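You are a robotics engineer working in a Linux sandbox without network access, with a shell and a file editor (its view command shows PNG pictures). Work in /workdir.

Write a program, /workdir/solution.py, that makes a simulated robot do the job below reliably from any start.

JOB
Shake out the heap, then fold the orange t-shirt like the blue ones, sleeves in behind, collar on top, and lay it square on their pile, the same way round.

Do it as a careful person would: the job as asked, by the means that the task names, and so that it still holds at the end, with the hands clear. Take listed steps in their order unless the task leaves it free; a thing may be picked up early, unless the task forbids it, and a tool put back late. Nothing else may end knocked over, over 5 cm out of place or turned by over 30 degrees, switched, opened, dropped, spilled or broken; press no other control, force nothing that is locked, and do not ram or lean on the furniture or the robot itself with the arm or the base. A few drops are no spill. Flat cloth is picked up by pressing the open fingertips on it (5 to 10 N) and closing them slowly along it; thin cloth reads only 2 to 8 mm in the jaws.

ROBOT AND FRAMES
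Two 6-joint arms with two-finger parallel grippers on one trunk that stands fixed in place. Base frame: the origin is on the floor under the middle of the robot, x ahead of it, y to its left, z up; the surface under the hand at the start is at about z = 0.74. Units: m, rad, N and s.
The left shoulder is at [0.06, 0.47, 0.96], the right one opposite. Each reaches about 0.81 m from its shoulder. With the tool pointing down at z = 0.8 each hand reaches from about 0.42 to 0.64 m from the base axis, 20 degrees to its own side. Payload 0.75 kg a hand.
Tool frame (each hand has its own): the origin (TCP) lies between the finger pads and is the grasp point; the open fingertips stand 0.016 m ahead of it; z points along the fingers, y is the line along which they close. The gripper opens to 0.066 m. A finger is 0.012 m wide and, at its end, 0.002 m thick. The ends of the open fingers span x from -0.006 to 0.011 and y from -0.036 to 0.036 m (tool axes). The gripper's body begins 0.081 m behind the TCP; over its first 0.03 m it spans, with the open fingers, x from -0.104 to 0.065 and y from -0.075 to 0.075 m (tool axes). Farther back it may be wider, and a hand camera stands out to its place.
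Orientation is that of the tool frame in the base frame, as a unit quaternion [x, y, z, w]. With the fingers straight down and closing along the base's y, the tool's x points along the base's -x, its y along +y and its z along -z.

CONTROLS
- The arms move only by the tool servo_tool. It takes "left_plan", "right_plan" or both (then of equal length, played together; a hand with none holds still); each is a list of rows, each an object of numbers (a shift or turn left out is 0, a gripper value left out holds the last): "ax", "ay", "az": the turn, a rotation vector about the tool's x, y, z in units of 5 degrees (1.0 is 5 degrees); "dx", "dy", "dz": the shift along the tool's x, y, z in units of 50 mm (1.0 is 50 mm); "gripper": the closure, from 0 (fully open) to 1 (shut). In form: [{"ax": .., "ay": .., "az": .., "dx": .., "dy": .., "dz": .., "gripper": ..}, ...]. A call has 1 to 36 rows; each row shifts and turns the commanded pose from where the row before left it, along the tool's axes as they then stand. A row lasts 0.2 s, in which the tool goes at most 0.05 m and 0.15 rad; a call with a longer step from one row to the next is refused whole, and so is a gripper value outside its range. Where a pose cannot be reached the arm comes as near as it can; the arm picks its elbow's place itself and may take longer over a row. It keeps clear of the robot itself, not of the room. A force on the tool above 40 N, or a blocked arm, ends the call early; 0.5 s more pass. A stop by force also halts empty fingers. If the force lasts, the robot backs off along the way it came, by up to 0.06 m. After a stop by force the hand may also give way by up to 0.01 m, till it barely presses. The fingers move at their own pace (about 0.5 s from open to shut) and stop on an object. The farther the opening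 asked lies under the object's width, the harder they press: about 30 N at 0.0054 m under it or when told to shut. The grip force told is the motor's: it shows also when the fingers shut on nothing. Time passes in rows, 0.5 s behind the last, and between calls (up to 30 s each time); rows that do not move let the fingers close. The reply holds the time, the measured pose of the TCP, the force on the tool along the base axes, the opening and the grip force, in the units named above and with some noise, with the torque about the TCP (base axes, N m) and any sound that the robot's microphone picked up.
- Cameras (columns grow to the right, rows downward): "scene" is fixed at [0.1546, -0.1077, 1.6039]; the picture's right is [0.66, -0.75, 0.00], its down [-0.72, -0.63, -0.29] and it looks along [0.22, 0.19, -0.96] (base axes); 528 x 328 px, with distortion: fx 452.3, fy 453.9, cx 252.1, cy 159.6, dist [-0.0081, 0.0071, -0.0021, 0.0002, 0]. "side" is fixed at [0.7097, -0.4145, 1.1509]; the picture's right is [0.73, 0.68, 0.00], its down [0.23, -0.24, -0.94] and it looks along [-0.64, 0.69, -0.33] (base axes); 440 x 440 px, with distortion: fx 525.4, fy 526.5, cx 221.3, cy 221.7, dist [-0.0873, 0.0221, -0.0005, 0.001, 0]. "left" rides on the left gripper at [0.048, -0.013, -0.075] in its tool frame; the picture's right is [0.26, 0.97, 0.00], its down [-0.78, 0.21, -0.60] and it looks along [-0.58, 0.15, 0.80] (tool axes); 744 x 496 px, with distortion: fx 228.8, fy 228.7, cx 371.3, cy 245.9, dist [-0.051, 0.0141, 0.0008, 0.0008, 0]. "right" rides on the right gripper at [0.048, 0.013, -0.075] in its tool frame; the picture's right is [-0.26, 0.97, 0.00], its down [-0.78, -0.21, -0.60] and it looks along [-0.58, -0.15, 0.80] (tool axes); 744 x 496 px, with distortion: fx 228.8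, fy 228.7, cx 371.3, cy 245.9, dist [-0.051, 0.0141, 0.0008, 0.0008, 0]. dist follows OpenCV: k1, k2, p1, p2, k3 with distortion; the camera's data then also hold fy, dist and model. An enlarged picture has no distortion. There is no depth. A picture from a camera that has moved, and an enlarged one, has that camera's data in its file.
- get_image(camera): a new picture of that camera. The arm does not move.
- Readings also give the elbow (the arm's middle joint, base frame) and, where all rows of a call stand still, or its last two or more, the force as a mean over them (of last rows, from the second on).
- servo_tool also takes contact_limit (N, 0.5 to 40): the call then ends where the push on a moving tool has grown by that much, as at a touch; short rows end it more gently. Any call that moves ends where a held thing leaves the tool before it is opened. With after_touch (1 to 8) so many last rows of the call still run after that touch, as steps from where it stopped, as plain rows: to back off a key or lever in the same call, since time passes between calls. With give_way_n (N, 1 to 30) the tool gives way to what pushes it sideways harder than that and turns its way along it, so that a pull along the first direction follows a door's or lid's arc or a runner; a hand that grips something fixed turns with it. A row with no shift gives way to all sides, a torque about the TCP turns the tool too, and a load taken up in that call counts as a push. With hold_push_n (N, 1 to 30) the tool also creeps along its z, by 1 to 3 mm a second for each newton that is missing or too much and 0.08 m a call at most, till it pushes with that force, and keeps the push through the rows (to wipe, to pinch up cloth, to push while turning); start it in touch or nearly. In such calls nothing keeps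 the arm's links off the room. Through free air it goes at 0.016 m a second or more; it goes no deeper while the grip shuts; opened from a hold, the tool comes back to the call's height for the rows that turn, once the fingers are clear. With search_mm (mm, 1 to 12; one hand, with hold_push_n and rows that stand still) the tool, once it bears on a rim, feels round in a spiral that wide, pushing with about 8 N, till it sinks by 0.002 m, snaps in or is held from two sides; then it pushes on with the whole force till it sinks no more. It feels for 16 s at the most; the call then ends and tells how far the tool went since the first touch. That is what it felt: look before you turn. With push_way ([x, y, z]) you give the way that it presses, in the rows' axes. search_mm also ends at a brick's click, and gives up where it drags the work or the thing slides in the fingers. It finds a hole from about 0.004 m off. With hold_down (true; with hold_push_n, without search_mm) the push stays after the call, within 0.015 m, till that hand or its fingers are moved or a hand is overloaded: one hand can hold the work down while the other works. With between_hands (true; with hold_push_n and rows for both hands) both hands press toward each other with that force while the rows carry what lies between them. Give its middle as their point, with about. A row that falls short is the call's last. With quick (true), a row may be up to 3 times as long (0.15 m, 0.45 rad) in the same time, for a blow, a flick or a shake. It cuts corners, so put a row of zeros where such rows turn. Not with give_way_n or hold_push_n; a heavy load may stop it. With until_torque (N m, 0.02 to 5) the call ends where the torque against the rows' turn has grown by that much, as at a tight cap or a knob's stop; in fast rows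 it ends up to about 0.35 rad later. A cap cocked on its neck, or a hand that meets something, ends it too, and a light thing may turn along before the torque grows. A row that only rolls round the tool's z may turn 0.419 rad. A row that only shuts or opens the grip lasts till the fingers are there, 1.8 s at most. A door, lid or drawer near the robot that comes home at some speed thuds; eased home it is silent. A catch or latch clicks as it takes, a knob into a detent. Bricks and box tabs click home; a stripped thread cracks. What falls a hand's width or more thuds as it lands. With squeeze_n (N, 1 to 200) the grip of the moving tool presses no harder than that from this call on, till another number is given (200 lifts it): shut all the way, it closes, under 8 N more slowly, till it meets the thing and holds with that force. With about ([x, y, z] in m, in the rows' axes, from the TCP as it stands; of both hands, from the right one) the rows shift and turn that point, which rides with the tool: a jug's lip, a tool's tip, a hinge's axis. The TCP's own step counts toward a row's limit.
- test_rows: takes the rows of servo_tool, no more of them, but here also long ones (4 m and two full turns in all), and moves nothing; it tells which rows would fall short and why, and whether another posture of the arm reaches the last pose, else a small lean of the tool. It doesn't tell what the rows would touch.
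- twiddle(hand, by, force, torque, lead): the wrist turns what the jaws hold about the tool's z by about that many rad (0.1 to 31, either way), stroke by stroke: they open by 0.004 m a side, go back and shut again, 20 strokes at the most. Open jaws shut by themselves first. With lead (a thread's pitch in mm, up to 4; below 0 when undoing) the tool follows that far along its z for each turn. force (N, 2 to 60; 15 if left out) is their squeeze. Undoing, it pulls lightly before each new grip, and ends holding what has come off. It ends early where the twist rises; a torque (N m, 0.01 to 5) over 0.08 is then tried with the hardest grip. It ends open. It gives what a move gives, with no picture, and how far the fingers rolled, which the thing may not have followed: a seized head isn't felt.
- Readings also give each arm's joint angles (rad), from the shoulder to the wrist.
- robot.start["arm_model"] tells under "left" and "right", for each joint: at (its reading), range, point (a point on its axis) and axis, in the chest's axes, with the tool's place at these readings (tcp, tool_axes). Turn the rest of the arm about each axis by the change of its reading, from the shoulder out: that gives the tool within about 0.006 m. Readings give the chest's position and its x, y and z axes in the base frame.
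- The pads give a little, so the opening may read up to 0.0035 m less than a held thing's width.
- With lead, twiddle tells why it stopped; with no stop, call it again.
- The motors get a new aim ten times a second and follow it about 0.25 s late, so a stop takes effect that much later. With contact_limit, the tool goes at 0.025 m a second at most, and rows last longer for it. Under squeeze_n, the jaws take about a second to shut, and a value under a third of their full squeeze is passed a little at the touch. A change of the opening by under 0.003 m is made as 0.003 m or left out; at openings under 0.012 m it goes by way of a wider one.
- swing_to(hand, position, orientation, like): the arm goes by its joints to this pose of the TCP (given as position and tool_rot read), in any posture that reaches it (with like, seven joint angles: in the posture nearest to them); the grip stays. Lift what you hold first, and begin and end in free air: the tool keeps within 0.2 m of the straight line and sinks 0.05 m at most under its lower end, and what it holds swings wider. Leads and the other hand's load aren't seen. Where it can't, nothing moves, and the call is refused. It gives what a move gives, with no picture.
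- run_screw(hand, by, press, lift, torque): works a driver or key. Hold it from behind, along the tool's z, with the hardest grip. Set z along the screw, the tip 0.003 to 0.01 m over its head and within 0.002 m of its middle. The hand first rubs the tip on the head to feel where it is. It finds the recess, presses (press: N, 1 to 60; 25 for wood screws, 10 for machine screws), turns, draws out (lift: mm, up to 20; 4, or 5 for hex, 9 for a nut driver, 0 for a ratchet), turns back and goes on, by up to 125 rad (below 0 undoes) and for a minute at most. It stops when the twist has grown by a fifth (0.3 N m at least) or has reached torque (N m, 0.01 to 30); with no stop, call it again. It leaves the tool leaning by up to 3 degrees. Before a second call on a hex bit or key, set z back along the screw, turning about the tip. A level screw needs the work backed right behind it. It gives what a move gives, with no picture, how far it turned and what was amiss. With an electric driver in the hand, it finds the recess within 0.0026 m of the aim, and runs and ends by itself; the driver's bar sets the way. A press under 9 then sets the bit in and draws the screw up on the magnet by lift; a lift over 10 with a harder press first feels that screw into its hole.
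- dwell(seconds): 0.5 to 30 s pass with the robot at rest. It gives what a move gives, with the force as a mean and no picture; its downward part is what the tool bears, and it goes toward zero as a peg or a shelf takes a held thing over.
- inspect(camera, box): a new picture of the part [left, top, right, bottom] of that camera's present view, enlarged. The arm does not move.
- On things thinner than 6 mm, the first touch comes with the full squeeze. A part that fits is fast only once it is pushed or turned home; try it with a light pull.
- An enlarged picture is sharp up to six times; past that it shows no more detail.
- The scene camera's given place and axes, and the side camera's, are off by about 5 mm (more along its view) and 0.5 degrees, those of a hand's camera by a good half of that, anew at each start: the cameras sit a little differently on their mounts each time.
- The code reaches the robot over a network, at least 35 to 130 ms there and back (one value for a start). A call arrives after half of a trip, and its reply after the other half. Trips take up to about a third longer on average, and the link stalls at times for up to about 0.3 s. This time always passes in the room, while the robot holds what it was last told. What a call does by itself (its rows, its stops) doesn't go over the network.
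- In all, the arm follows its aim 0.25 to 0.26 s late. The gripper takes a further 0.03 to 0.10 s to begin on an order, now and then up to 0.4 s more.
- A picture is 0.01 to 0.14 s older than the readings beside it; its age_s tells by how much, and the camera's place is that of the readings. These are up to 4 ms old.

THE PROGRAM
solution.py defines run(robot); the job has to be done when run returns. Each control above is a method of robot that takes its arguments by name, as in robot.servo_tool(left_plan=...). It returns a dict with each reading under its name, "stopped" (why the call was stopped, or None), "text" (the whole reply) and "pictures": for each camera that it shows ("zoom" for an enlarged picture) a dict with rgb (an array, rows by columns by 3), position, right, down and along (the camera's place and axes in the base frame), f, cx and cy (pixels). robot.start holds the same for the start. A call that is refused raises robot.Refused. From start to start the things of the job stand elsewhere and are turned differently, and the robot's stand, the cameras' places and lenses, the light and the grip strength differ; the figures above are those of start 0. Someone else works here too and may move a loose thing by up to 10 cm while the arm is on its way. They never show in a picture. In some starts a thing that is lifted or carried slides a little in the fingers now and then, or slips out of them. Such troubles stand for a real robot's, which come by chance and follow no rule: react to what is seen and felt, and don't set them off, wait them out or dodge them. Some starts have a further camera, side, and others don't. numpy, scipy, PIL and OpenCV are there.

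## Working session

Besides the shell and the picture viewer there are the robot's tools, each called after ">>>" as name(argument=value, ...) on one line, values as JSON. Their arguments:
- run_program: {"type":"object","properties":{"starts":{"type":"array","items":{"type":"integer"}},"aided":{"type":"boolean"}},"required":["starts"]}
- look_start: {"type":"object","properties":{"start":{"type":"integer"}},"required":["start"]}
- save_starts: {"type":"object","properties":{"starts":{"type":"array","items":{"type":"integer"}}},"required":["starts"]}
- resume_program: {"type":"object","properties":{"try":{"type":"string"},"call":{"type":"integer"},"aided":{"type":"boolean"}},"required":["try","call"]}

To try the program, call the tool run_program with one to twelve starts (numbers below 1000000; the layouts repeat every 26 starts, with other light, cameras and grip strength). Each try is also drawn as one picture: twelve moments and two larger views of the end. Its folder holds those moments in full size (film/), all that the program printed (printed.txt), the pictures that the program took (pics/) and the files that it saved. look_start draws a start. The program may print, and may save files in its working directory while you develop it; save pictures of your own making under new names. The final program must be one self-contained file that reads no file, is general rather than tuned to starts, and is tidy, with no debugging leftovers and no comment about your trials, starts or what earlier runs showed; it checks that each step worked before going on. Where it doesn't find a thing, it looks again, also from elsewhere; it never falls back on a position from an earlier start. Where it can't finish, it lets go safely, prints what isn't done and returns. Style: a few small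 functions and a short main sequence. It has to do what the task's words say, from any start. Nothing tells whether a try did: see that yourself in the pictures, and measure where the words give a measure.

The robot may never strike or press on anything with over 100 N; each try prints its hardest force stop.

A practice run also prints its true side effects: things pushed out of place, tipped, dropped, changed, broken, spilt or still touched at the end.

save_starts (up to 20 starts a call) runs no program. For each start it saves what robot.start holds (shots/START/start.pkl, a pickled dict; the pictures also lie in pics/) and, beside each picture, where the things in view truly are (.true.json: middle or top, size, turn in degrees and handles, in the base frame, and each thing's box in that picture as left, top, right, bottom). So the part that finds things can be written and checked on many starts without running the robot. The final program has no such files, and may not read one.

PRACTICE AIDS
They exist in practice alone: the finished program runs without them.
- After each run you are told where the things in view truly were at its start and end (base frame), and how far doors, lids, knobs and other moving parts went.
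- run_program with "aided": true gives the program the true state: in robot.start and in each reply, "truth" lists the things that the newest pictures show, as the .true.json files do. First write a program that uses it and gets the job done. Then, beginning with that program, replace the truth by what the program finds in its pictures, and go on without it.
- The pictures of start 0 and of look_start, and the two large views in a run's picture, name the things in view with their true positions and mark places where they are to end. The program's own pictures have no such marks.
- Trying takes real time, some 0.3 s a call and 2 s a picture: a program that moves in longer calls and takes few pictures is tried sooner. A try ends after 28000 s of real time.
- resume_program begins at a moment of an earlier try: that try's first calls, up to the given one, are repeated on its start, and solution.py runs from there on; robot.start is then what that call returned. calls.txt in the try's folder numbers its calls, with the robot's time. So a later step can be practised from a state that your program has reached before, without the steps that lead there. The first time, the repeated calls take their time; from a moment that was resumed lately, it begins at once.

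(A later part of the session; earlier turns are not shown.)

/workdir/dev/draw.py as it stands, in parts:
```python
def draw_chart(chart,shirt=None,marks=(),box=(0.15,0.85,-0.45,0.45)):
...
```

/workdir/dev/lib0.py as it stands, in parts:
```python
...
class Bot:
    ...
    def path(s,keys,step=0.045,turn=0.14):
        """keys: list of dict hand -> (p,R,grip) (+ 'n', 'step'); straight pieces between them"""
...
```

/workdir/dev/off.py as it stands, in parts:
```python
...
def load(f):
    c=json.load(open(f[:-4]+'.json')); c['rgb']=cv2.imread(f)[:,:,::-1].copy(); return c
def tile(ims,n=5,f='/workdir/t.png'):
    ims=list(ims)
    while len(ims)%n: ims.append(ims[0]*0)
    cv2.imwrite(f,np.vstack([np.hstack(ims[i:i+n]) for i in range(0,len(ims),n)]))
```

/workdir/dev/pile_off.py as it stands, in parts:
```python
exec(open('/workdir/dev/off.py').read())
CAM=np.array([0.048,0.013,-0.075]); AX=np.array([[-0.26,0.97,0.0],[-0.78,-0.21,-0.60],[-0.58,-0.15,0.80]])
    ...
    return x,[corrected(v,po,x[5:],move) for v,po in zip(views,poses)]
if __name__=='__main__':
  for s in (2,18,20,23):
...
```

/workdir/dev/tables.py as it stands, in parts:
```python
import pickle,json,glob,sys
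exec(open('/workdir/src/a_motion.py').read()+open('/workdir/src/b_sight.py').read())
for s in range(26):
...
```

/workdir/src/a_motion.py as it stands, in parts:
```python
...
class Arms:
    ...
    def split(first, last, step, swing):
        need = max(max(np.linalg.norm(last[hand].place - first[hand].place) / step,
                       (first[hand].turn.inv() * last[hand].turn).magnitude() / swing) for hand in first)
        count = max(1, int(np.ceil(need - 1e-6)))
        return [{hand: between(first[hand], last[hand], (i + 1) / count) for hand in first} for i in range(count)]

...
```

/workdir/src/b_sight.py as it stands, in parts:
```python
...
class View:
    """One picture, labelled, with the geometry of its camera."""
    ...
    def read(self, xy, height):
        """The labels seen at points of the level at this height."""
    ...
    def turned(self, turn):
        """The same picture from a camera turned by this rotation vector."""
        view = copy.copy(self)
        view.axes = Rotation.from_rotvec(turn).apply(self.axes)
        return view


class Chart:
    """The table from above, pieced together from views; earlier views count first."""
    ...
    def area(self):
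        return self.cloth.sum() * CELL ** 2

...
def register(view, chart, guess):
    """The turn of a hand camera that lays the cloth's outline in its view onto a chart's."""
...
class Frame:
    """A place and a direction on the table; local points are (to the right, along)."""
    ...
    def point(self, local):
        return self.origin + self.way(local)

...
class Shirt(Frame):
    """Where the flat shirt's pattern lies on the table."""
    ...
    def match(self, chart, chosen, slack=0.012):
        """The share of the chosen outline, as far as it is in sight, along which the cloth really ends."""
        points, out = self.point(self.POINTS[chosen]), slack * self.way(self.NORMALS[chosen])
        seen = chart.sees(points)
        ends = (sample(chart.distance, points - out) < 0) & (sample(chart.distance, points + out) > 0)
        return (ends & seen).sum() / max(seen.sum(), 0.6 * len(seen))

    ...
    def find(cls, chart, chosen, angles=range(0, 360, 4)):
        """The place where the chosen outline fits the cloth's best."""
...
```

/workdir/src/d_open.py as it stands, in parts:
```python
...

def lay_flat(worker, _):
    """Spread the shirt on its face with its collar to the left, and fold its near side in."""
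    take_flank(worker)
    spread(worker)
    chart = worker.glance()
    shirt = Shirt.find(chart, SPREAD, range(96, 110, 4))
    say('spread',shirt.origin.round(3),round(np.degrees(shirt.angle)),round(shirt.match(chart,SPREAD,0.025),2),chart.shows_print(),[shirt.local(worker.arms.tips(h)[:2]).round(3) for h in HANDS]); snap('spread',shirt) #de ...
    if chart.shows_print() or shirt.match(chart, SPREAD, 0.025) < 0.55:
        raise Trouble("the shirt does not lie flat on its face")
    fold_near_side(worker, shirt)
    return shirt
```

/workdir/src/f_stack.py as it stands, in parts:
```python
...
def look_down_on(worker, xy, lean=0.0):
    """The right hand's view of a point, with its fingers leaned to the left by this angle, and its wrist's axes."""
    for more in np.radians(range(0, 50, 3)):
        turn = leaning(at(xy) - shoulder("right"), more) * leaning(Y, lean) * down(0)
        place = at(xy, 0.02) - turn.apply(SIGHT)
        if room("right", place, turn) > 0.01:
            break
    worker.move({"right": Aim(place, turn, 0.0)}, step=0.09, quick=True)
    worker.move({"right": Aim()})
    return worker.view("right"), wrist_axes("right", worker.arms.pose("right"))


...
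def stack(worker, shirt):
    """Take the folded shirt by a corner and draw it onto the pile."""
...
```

View /workdir/t.png

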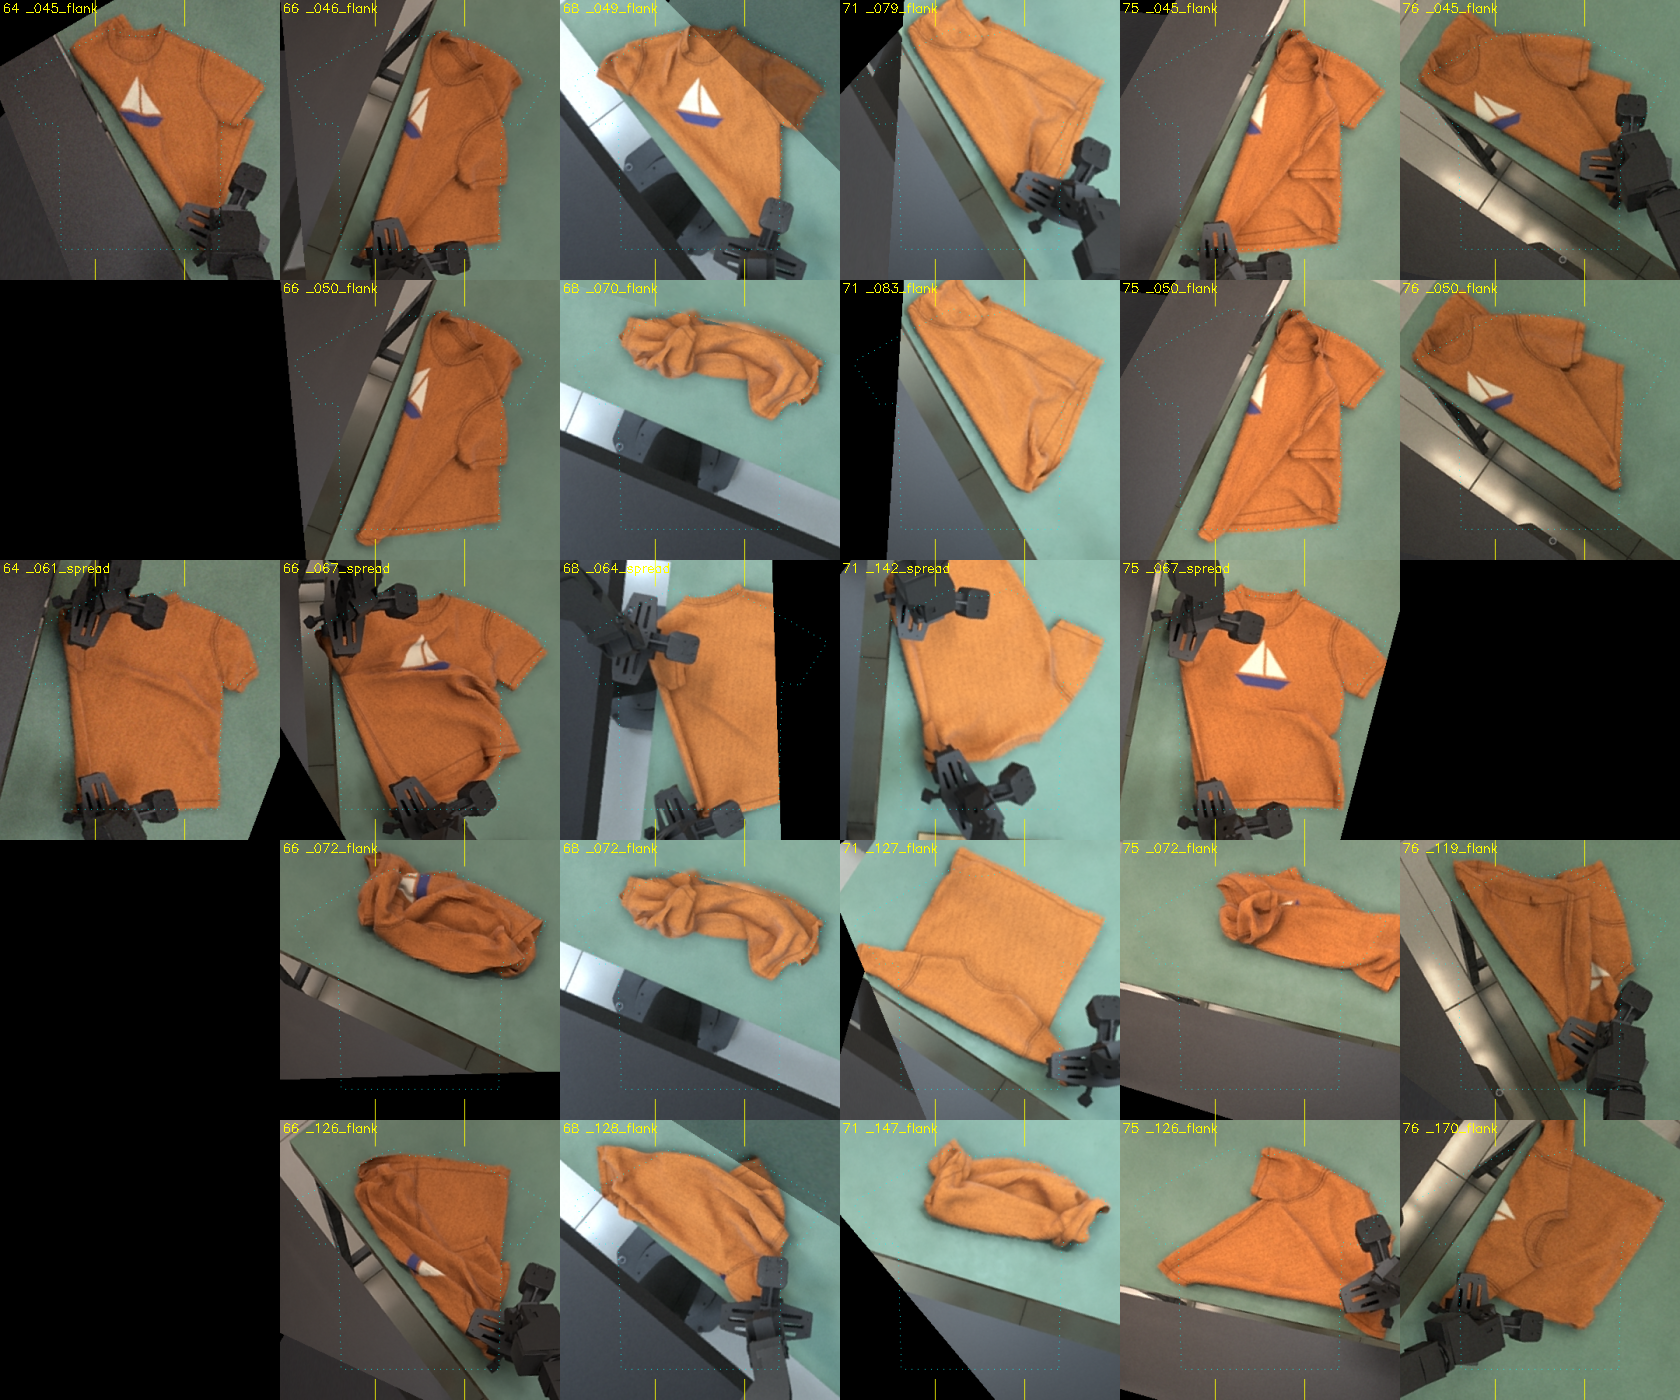

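View /workdir/t1.png

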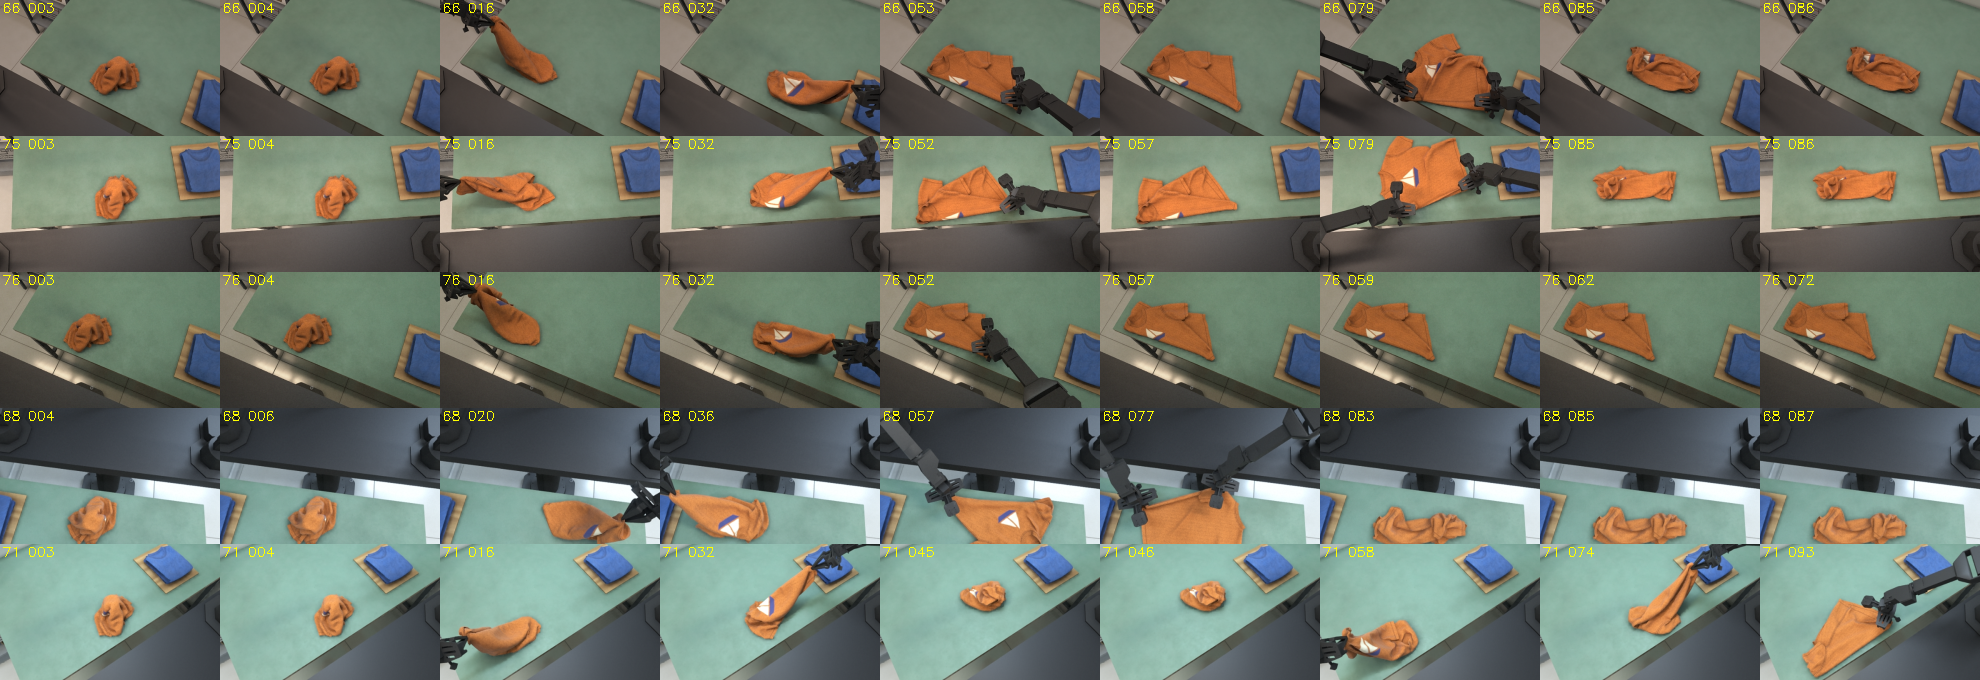

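```bash
cd /workdir && cat dev/off.py | head -30; cat > dev/third.py <<'EOF'
import sys,glob,re,json,cv2,numpy as np
sys.path.insert(0,'/workdir')
exec(open('/workdir/src/a_motion.py').read()+open('/workdir/src/b_sight.py').read())
def pic(f):
    d=json.load(open(f[:-4]+'.json')); d['rgb']=cv2.imread(f)[...,::-1].copy(); return d
def ortho(p,centre,R=0.2,S=330,h=0.01):
    v=View(p); k=2*R/S; g=np.stack(np.meshgrid(np.arange(S)*k-R,R-np.arange(S)*k),-1); g=Frame(centre,0).point(g); out=[]
    lens=v.lens*3+[[0,0,1],[0,0,1],[0,0,0]]
    for c in (2,1,0):
        w=copy.copy(v); w.labels=cv2.resize(p['rgb'][...,c],None,fx=3,fy=3,interpolation=cv2.INTER_CUBIC); w.lens=lens; out.append(w.read(g,h))
    P=lambda xy:(int((-(xy[1]-centre[1])+R)/k),int((R-(xy[0]-centre[0]))/k))
    return np.ascontiguousarray(np.dstack(out)),P
if __name__=='__main__':
  ims=[]
  for run in sys.argv[1].split(','):
   for d in sorted(glob.glob(f'/workdir/runs/{run}_*')):
    L=open(d+'/log.txt').read(); spots=re.findall(r'edge shift (\w+) .*?spot \[\s*(\S+)\s+(\S+)\s*\]',L); fl=re.findall(r'^flank (\S+) (\S+)',L,re.M)
    fs=sorted(glob.glob(d+'/pics/*_left.png'))[1:]; i=int(sys.argv[2])
    if len(fs)<2 or not fl: continue
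    hs=sorted(glob.glob(d+'/pics/*_left.png')+glob.glob(d+'/pics/*_right.png'))
    sc=[f for f in sorted(glob.glob(d+'/pics/*scene.png')) if int(f.split('/')[-1][:3])>10][i-1]
    s=np.array(spots[i][1:],float); im,P=ortho(pic(sc),s+[0,-0.1*(1 if spots[i][0]=='left' else -1)])
    cv2.circle(im,P(s),4,(255,0,255),1); cv2.putText(im,d.split('/')[-1]+' '+' '.join(fl[0]),(2,12),0,.45,(0,255,255)); ims.append(im)
  while len(ims)%6: ims.append(ims[0]*0)
  cv2.imwrite('/workdir/t.png',np.vstack([np.hstack(ims[k:k+6]) for k in range(0,len(ims),6)]))
EOF
ls runs | cut -d_ -f1 | uniq -c | tail -12; python3 dev/third.py 060,065 2
```

```text
import json,glob,sys,time
for f in('src/a_motion.py','src/b_sight.py','dev/draw.py'): exec(open('/workdir/'+f).read())
def load(f):
    c=json.load(open(f[:-4]+'.json')); c['rgb']=cv2.imread(f)[:,:,::-1].copy(); return c
def tile(ims,n=5,f='/workdir/t.png'):
    ims=list(ims)
    while len(ims)%n: ims.append(ims[0]*0)
    cv2.imwrite(f,np.vstack([np.hstack(ims[i:i+n]) for i in range(0,len(ims),n)]))
      1 054
      1 055
      1 056
      1 057
      1 058
      1 059
      1 060
      1 061
     12 062
      1 063
      1 064
     12 065
```

View /workdir/t.png

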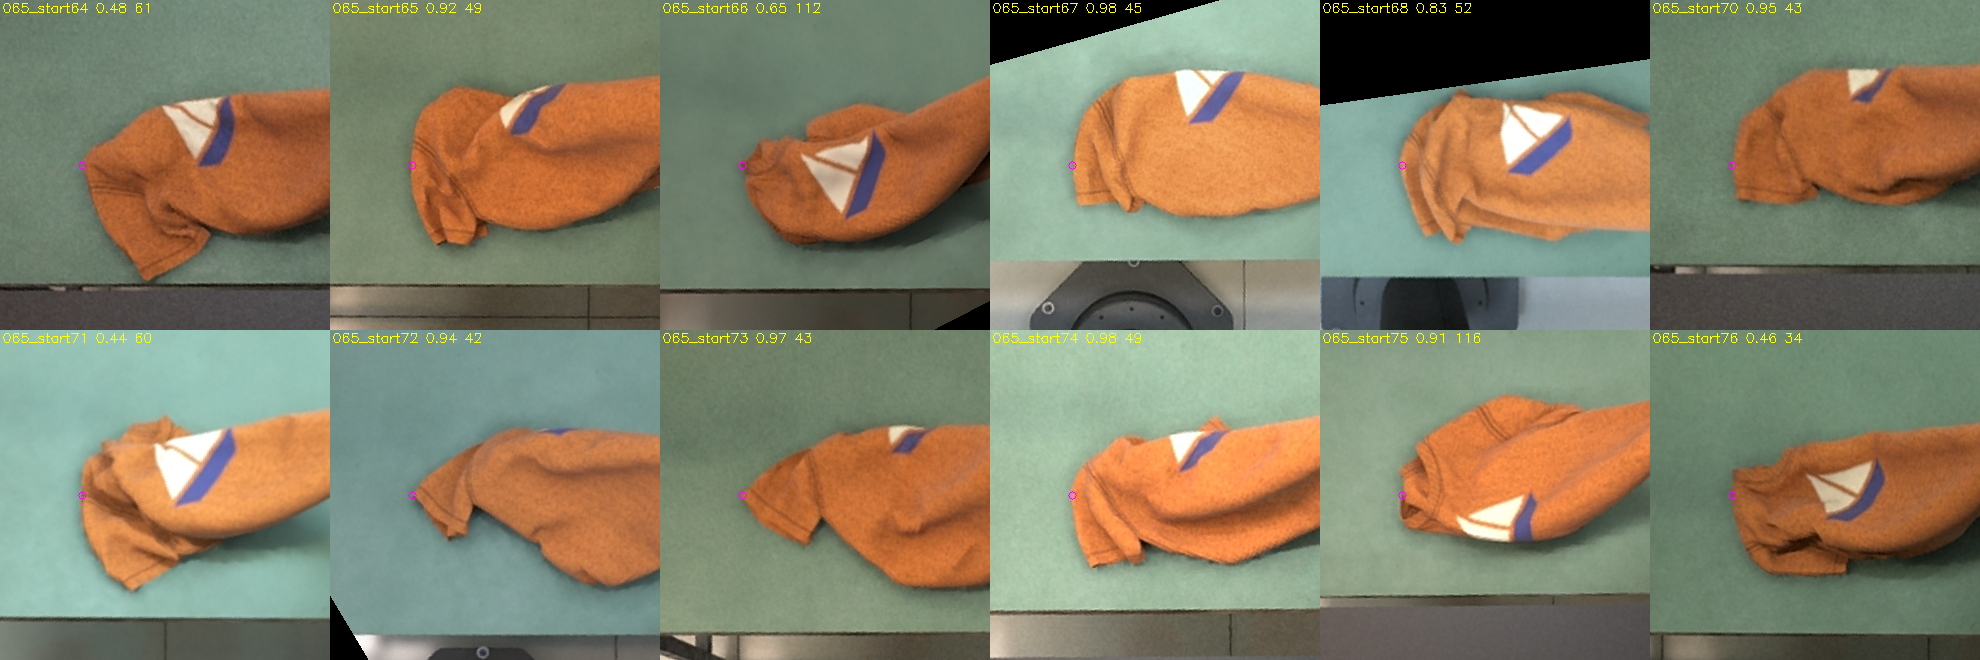

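```bash
cd /workdir && python3 dev/third.py 062 2; cp t.png t1.png; python3 dev/third.py 065 1; python3 - <<'EOF'
import cv2,numpy as np
cv2.imwrite('/workdir/t.png',np.vstack([cv2.imread('/workdir/t1.png'),cv2.imread('/workdir/t.png')]))
EOF
for s in 64 65 66 67 72 73 75 76; do echo == $s; grep -E "edge shift|\[pinch<take_tip" runs/065_start$s/log.txt | head -16 | awk '/edge shift/{print} /pinch/{l=$0} END{}' | head -3; grep -E "\[rise<hang_out" runs/065_start$s/log.txt | head -2 | cut -c1-110; done
```

```text
== 64
  edge shift left -2 0 spot [ 0.29  -0.068] lean 0 off 0
  edge shift right 15 -1 spot [0.3 0. ] lean 0 off 0
  edge shift left -7 0 spot [0.34 0.09] lean 0 off 0
10 [rise<hang_out] t=10.5 l:[0.288, -0.08, 0.838] e=[-2, 3, -14] o=4.4 F=[-0.6, -1.6, -4.8] 
23 [rise<hang_out] t=31.7 r:[0.298, -0.006, 0.836] e=[1, -6, -18] o=2.7 F=[-0.1, 0.9, -4.8] 
== 65
  edge shift left 22 0 spot [ 0.358 -0.022] lean 0 off 0
  edge shift right -9 0 spot [0.34  0.022] lean 0 off 0
  edge shift left 26 0 spot [0.39  0.027] lean 0 off 0
10 [rise<hang_out] t=10.7 l:[0.353, -0.011, 0.838] e=[-2, 2, -13] o=4.6 F=[-0.7, -1.5, -3.8] 
23 [rise<hang_out] t=32.8 r:[0.337, 0.041, 0.833] e=[2, -2, -19] o=3.2 F=[0.0, -0.1, -4.0] 
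== 66
  edge shift left 16 0 spot [0.348 0.098] lean 0 off 0
  edge shift right -2 1 spot [ 0.395 -0.007] lean 0 off 0
  edge shift left 14 -7 spot [0.397 0.035] lean 0 off 0
10 [rise<hang_out] t=10.4 l:[0.339, 0.103, 0.84] e=[-5, 1, -10] o=4.4 F=[0.4, 0.7, -4.7] 
23 [rise<hang_out] t=32.6 r:[0.391, 0.004, 0.834] e=[-3, -3, -17] o=3.0 F=[-0.6, -0.3, -4.8] 
== 67
  edge shift left 3 0 spot [0.392 0.105] lean 0 off 0
  edge shift right 0 0 spot [ 0.378 -0.015] lean 0 off 0
  edge shift left 2 0 spot [0.415 0.073] lean 0 off 0
10 [rise<hang_out] t=10.0 l:[0.386, 0.098, 0.839] e=[-5, 0, -12] o=6.2 F=[0.1, -0.1, -4.6] 
23 [rise<hang_out] t=32.6 r:[0.373, -0.006, 0.837] e=[-2, -2, -15] o=3.5 F=[0.8, 0.6, -4.8] 
== 72
  edge shift left 7 1 spot [0.34  0.075] lean 0 off 0
  edge shift right 5 0 spot [ 0.345 -0.012] lean 0 off 0
  edge shift left 5 -1 spot [0.418 0.078] lean 0 off 0
10 [rise<hang_out] t=10.8 l:[0.334, 0.072, 0.841] e=[-4, 1, -10] o=6.1 F=[-0.4, -1.2, -4.3] 
23 [rise<hang_out] t=33.8 r:[0.341, -0.01, 0.836] e=[-2, -4, -16] o=2.3 F=[0.5, 0.2, -5.2] 
== 73
  edge shift left 14 0 spot [0.355 0.057] lean 0 off 0
  edge shift right 2 0 spot [ 0.355 -0.03 ] lean 0 off 0
  edge shift left 14 -1 spot [0.412 0.098] lean 0 off 0
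10 [rise<hang_out] t=10.6 l:[0.35, 0.063, 0.839] e=[-4, 2, -11] o=5.9 F=[-0.3, -0.7, -4.0] 
23 [rise<hang_out] t=33.6 r:[0.352, -0.024, 0.837] e=[-1, -4, -16] o=2.9 F=[-0.2, -0.4, -5.1] 
== 75
  edge shift left -3 0 spot [0.3   0.025] lean 0 off 0
  edge shift right 13 -2 spot [ 0.328 -0.068] lean 0 off 0
  edge shift left -5 0 spot [0.33  0.047] lean 0 off 0
10 [rise<hang_out] t=10.7 l:[0.297, 0.016, 0.839] e=[-1, 3, -12] o=2.4 F=[-1.2, 2.4, -5.2] 
23 [rise<hang_out] t=32.3 r:[0.321, -0.071, 0.842] e=[-2, -3, -9] o=2.4 F=[-0.2, -0.1, -5.1] 
== 76
  edge shift left -6 0 spot [0.397 0.162] lean 0 off 0
  edge shift right 11 0 spot [ 0.41  -0.003] lean 0 off 0
  edge shift left -2 1 spot [0.47  0.047] lean 3 off 0
10 [rise<hang_out] t=10.5 l:[0.395, 0.149, 0.842] e=[-2, 0, -8] o=4.9 F=[-0.6, -0.9, -4.9] 
23 [rise<hang_out] t=33.4 r:[0.404, -0.002, 0.833] e=[-1, -5, -17] o=5.1 F=[0.2, 0.9, -5.2] Traceback (most recent call last):
  File "/workdir/dev/third.py", line 25, in <module>
    cv2.imwrite('/workdir/t.png',np.vstack([np.hstack(ims[k:k+6]) for k in range(0,len(ims),6)]))
                                 ~~~~~~~~~^^^^^^^^^^^^^^^^^^^^^^^^^^^^^^^^^^^^^^^^^^^^^^^^^^^^^^
    return _nx.concatenate(arrs, 0, dtype=dtype, casting=casting)
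           ~~~~~~~~~~~~~~~^^^^^^^^^^^^^^^^^^^^^^^^^^^^^^^^^^^^^^^
ValueError: need at least one array to concatenate
```

View /workdir/t.png

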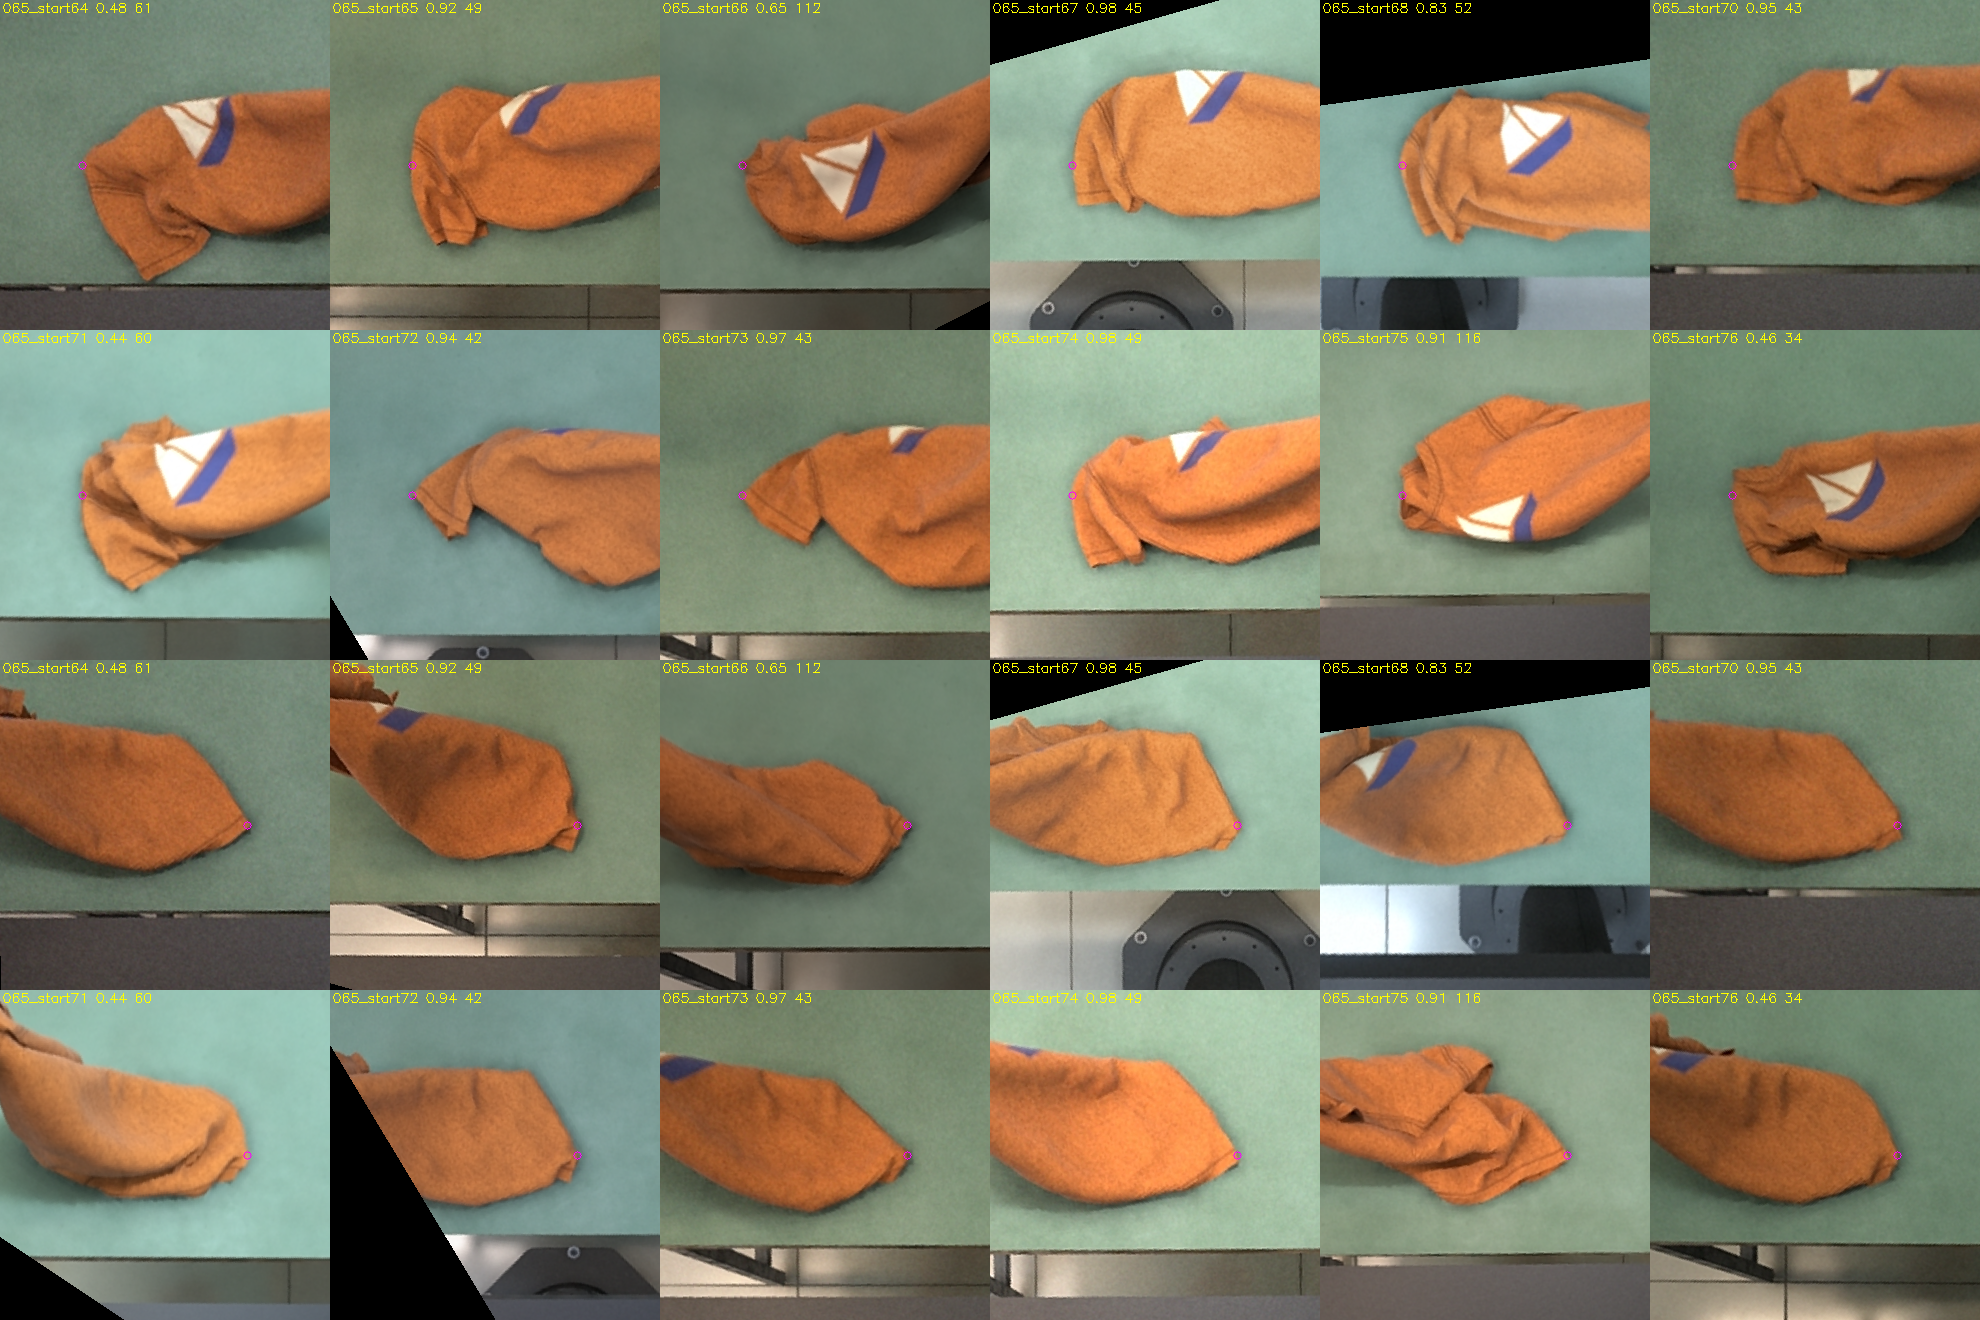

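```bash
cd /workdir && ./sum 065 '^goal|^first|^END|^packet|^PILE' | cut -c1-150; python3 - <<'EOF'
import json,glob
for f in sorted(glob.glob('/workdir/shots/*/*scene*.true.json')+glob.glob('/workdir/shots/*/pics/*scene*.true.json'))[:45]:
    d=json.load(open(f)); ts=d if isinstance(d,list) else d.get('things',d)
    b=[t for t in ts if 'blue' in t['name']]
    print(f.split('/')[3],len(b),[ (t.get('top_z'),t.get('size')) for t in b][-1:], end=' | ')
EOF
./snaps 065 packet:0,packet:1,end 280 64,65,67,70,72,73,74
```

```text
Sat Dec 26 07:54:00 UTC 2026
== /workdir/runs/065_start64
PILE [0.409, -0.623, 0.882, 0.193, 0.227, 0.914] board [ 0.414 -0.619] -0.2 [-4.3  0.1  0.4]
packet [0.554, -0.062, -10.138, 0.201, 0.227, 0.848]
goal [-0.225  0.3  ] 0.0
packet [0.693, -0.392, -0.652, 0.193, 0.221, 0.865]
first 0.363 aside -0.002 askew -1.5 yaw 3.0 (0.11, 0.13, 0.125, 0.09)
END [0.394, -0.594, 17.92, 0.202, 0.23, 0.833] off [-0.029 -0.015] turn 17.0 edges [[-0.045, -0.013], [-0.025, -0.012]]
== /workdir/runs/065_start65
PILE [0.456, -0.56, -0.312, 0.183, 0.22, 0.914] board [ 0.463 -0.556] 88.6 [ 0.5 -0.7  0.4]
packet [0.551, -0.05, -0.02, 0.203, 0.22, 0.839]
goal [-0.226  0.3  ] 0.0
packet [0.752, -0.334, 2.731, 0.202, 0.223, 0.817]
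first 0.370 aside -0.010 askew 3.0 yaw -3.0 (0.11, 0.13, 0.125, 0.09)
END [0.459, -0.549, 5.855, 0.203, 0.218, 0.848] off [-0.011  0.003] turn 6.2 edges [[-0.022, 0.008], [-0.004, -0.001]]
== /workdir/runs/065_start66
== /workdir/runs/065_start67
PILE [0.494, -0.507, -2.407, 0.188, 0.225, 0.903] board [ 0.499 -0.502] 86.4 [-0.8  0.1  2.3]
packet [0.538, -0.018, 17.731, 0.222, 0.22, 0.805]
goal [-0.236  0.26 ] -2.5
packet [0.763, -0.281, -4.435, 0.216, 0.218, 0.813]
first 0.357 aside 0.030 askew -2.0 yaw -3.1 (0.11, 0.13, 0.125, 0.09)
END [0.489, -0.499, 3.877, 0.22, 0.221, 0.838] off [-0.008 -0.005] turn 6.3 edges [[-0.026, 0.002], [0.004, -0.01]]
== /workdir/runs/065_start68
== /workdir/runs/065_start70
PILE [0.409, -0.508, -3.333, 0.184, 0.221, 0.912] board [ 0.415 -0.504] 85.7 [3.9 1.  0.2]
packet [0.555, -0.043, 7.445, 0.193, 0.216, 0.865]
goal [-0.222  0.3  ] 0.0
packet [0.725, -0.299, -2.741, 0.191, 0.217, 0.869]
first 0.389 aside -0.012 askew 0.6 yaw 1.5 (0.11, 0.13, 0.125, 0.09)
END [0.409, -0.515, -0.99, 0.202, 0.221, 0.866] off [0.006 0.001] turn 2.3 edges [[-0.002, 0.003], [0.013, -0.002]]
== /workdir/runs/065_start71
== /workdir/runs/065_start72
PILE [0.458, -0.556, 0.921, 0.187, 0.224, 0.914] board [ 0.465 -0.552] -0.1 [2.2 2.3 0.4]
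packet [0.542, -0.051, 5.1, 0.203, 0.218, 0.833]
goal [-0.227  0.3  ] 0.0
packet [0.753, -0.322, 3.076, 0.198, 0.216, 0.846]
first 0.386 aside -0.016 askew 2.2 yaw -0.4 (0.11, 0.13, 0.125, 0.09)
END [0.448, -0.552, 10.911, 0.204, 0.223, 0.857] off [-0.005 -0.011] turn 10.0 edges [[-0.018, -0.013], [0.001, -0.012]]
== /workdir/runs/065_start73
PILE [0.456, -0.561, 3.117, 0.186, 0.221, 0.91] board [ 0.46  -0.556] 1.8 [-1.1 -1.2  0.4]
packet [0.541, -0.061, 0.124, 0.19, 0.22, 0.839]
goal [-0.22  0.3 ] 0.0
packet [0.739, -0.324, 3.477, 0.187, 0.222, 0.846]
first 0.370 aside -0.013 askew 0.4 yaw 2.2 (0.11, 0.13, 0.125, 0.09)
END [0.45, -0.55, 12.017, 0.19, 0.227, 0.864] off [-0.011 -0.006] turn 8.9 edges [[-0.017, -0.01], [-0.005, -0.007]]
== /workdir/runs/065_start74
PILE [0.46, -0.471, -2.029, 0.195, 0.232, 0.9] board [ 0.465 -0.466] 87.1 [-4.4  1.2 -0.7]
packet [0.577, -0.099, -19.006, 0.205, 0.244, 0.809]
goal [-0.227  0.29 ] 0.0
packet [0.751, -0.263, -0.341, 0.2, 0.24, 0.82]
first 0.352 aside -0.017 askew 1.7 yaw 0.9 (0.11, 0.13, 0.125, 0.09)
END [0.429, -0.44, 15.201, 0.195, 0.237, 0.828] off [-0.031 -0.032] turn 17.2 edges [[-0.04, -0.026], [-0.025, -0.026]]
== /workdir/runs/065_start75
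== /workdir/runs/065_start76
0 0 [] | 1 0 [] | 10 1 [(None, [0.189, 0.229, 0.021])] | 1000 2 [(None, [0.189, 0.229, 0.021])] | 1001 2 [(None, [0.189, 0.229, 0.021])] | 1002 2 [(None, [0.189, 0.229, 0.021])] | 1003 2 [(None, [0.189, 0.229, 0.021])] | 1004 2 [(None, [0.189, 0.229, 0.021])] | 1005 2 [(None, [0.189, 0.229, 0.021])] | 1006 1 [(None, [0.189, 0.229, 0.021])] | 1007 0 [] | 1008 0 [] | 1009 1 [(None, [0.189, 0.229, 0.021])] | 11 2 [(None, [0.189, 0.229, 0.021])] | 12 2 [(None, [0.189, 0.229, 0.021])] | 121 0 [] | 13 0 [] | 14 1 [(None, [0.189, 0.229, 0.021])] | 15 0 [] | 16 2 [(None, [0.189, 0.229, 0.021])] | 17 0 [] | 18 2 [(None, [0.189, 0.229, 0.021])] | 19 0 [] | 2 2 [(None, [0.189, 0.229, 0.021])] | 20 2 [(None, [0.189, 0.229, 0.021])] | 21 0 [] | 22 0 [] | 23 2 [(None, [0.189, 0.229, 0.021])] | 24 0 [] | 25 0 [] | 26 0 [] | 27 2 [(None, [0.189, 0.229, 0.021])] | 28 1 [(None, [0.189, 0.229, 0.021])] | 29 0 [] | 3 2 [(None, [0.189, 0.229, 0.021])] | 39 2 [(None, [0.189, 0.229, 0.021])] | 4 2 [(None, [0.189, 0.229, 0.021])] | 41 0 [] | 43 0 [] | 5 2 [(None, [0.189, 0.229, 0.021])] | 6 0 [] | 69 0 [] | 7 0 [] | 8 0 [] | 9 2 [(None, [0.189, 0.229, 0.021])] | 
```

View /workdir/t.png

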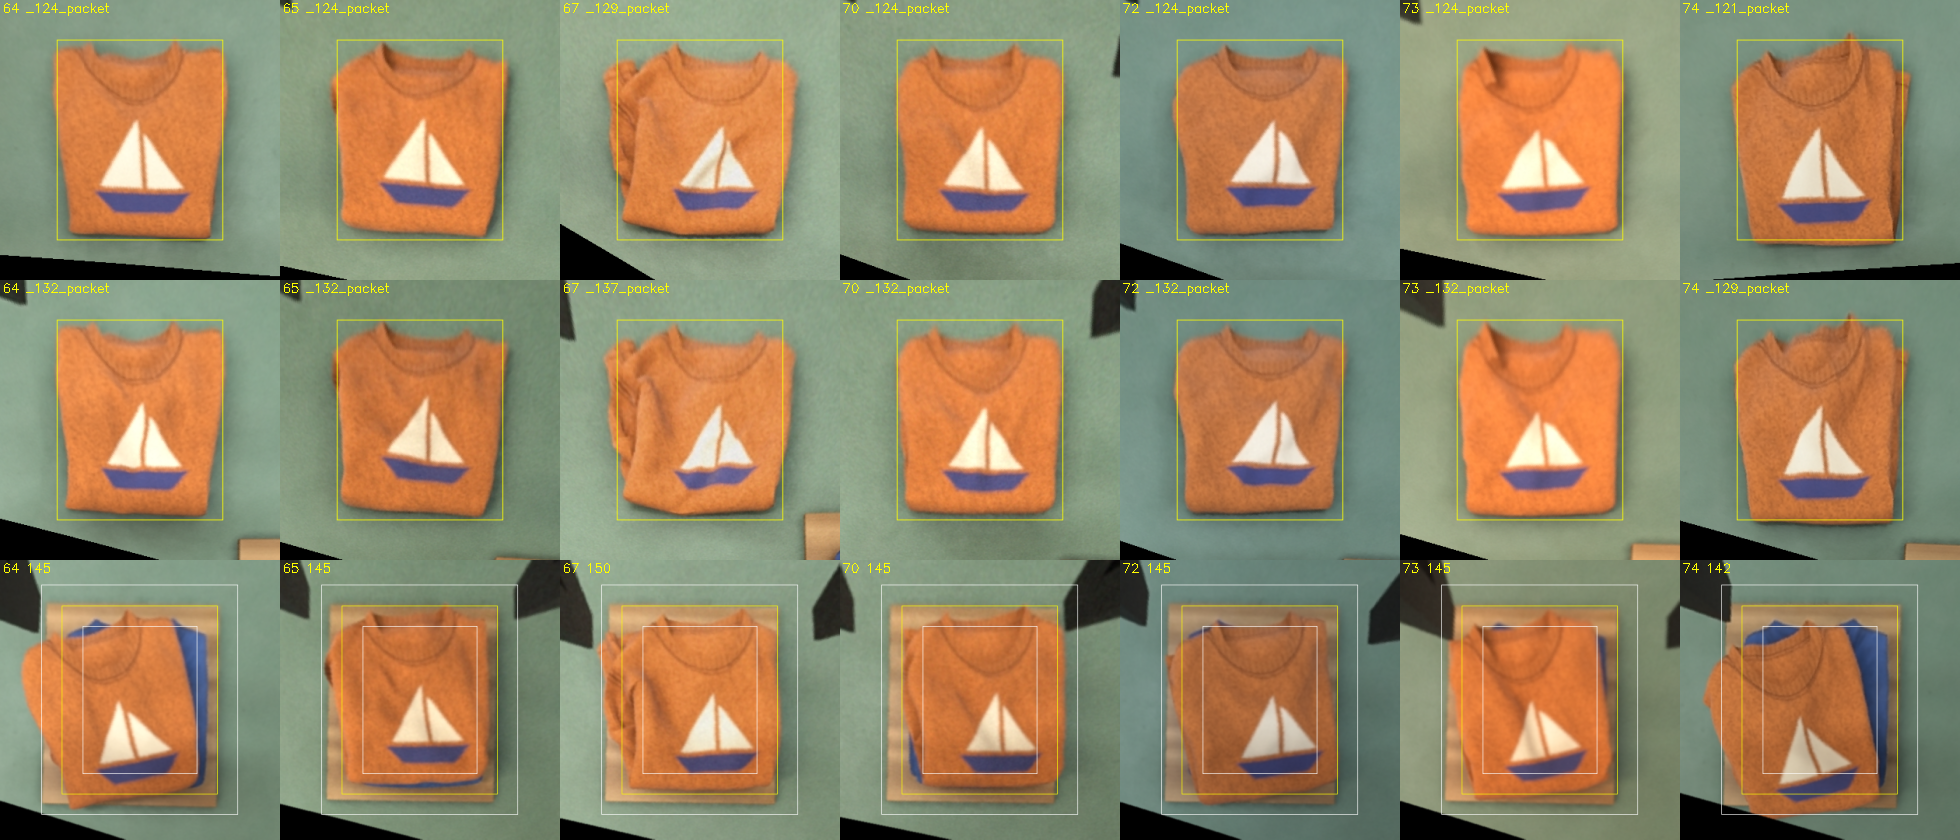

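```bash
cd /workdir && sed -n 40,52p runs/065_start66/calls.txt | cut -c1-160; cat runs/065_start66/pics/053_scene.json | head -c 600; nproc; ls runs/062_start5[6-8]/snap*flank*
```

```text
40 59.1 s servo_tool
41 64.3 s servo_tool
42 65.3 s servo_tool
43 66.5 s servo_tool
44 68.1 s servo_tool
45 68.2 s get_image
46 68.3 s get_image
47 70.4 s servo_tool
48 71.5 s servo_tool
49 73.1 s servo_tool
50 73.4 s get_image
51 75.5 s servo_tool
52 76.7 s servo_tool
{"position": [0.0588, -0.1192, 1.5648], "right": [0.459, -0.8884, 0.0], "down": [-0.7952, -0.4108, -0.446], "along": [0.3963, 0.2047, -0.895], "f": 452.3, "cx": 252.1, "cy": 159.6, "fy": 453.9, "dist": [-0.0081, 0.0071, -0.0021, 0.0002, 0], "model": "radial", "age_s": 0.025}2ls: cannot access 'runs/062_start5[6-8]/snap*flank*': No such file or directory
```

```bash
cd /workdir && cat > dev/flanks.py <<'EOF'
import re,pickle
exec(open('/workdir/dev/off.py').read())
def states(d,step):
    calls=[l.split() for l in open(d+'/calls.txt') if l[0].isdigit()]
    gets=[int(c[0]) for c in calls if c[-1]=='get_image']
    fs=[f for f in sorted(glob.glob(d+'/pics/*.png')) if not f.split('/')[-1].startswith('000') and 'zoom' not in f]
    if len(fs)!=len(gets): print('mismatch',d,len(fs),len(gets)); return
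    for n in re.findall(r'STEP %s (\d+)'%step,open(d+'/log.txt').read()):
        later=[i for i,g in enumerate(gets) if g>int(n)]
        if not later: continue
        i=later[0]; group=[fs[i]]
        while i+1<len(gets) and gets[i+1]==gets[i]+1 and 'scene' not in fs[i+1]: i+=1; group.append(fs[i])
        views=[View(load(group[0]))]; c=Chart(views)
        for f in group[1:]:
            v=View(load(f)); views.append(v.turned(register(v,c,np.zeros(3)))); c=Chart(views)
        yield n,c
if __name__=='__main__':
  A=Shirt.parts("neck","shoulder")|Shirt.parts("sleeve","cuff","side",side=1)
  B=Shirt.parts("hem")|Shirt.parts("shoulder","sleeve","cuff","side",side=1)
  ims=[]
  for d in sorted(glob.glob('/workdir/runs/062_*')+glob.glob('/workdir/runs/065_*')):
    for n,c in states(d,'lay_flat'):
        if c.area()<0.055: continue
        a=Shirt.find(c,A,range(20,124,4)); b=Shirt.find(c,B,range(84,140,4)); ma,mb=a.match(c,A),b.match(c,B)
        s=a if ma>mb else b
        parts=[s.match(c,Shirt.parts(*p,side=1)) for p in(['side'],['cuff'],['sleeve'],['shoulder'])]
        im=draw_chart(c,s,box=(0.15,0.75,-0.35,0.45)); t='%s@%s a%.2f/%d b%.2f/%d'%(d[-2:],n,ma,np.degrees(a.angle),mb,np.degrees(b.angle))
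        cv2.putText(im,t,(2,12),0,.45,(0,255,255)); cv2.putText(im,' '.join('%.1f'%p for p in parts)+' A%.3f'%c.area(),(2,26),0,.45,(0,255,255)); ims.append(im)
  tile(ims,6)
EOF
time python3 dev/flanks.py
```

```text
real	0m22.507s
user	0m21.371s
sys	0m0.612s
```

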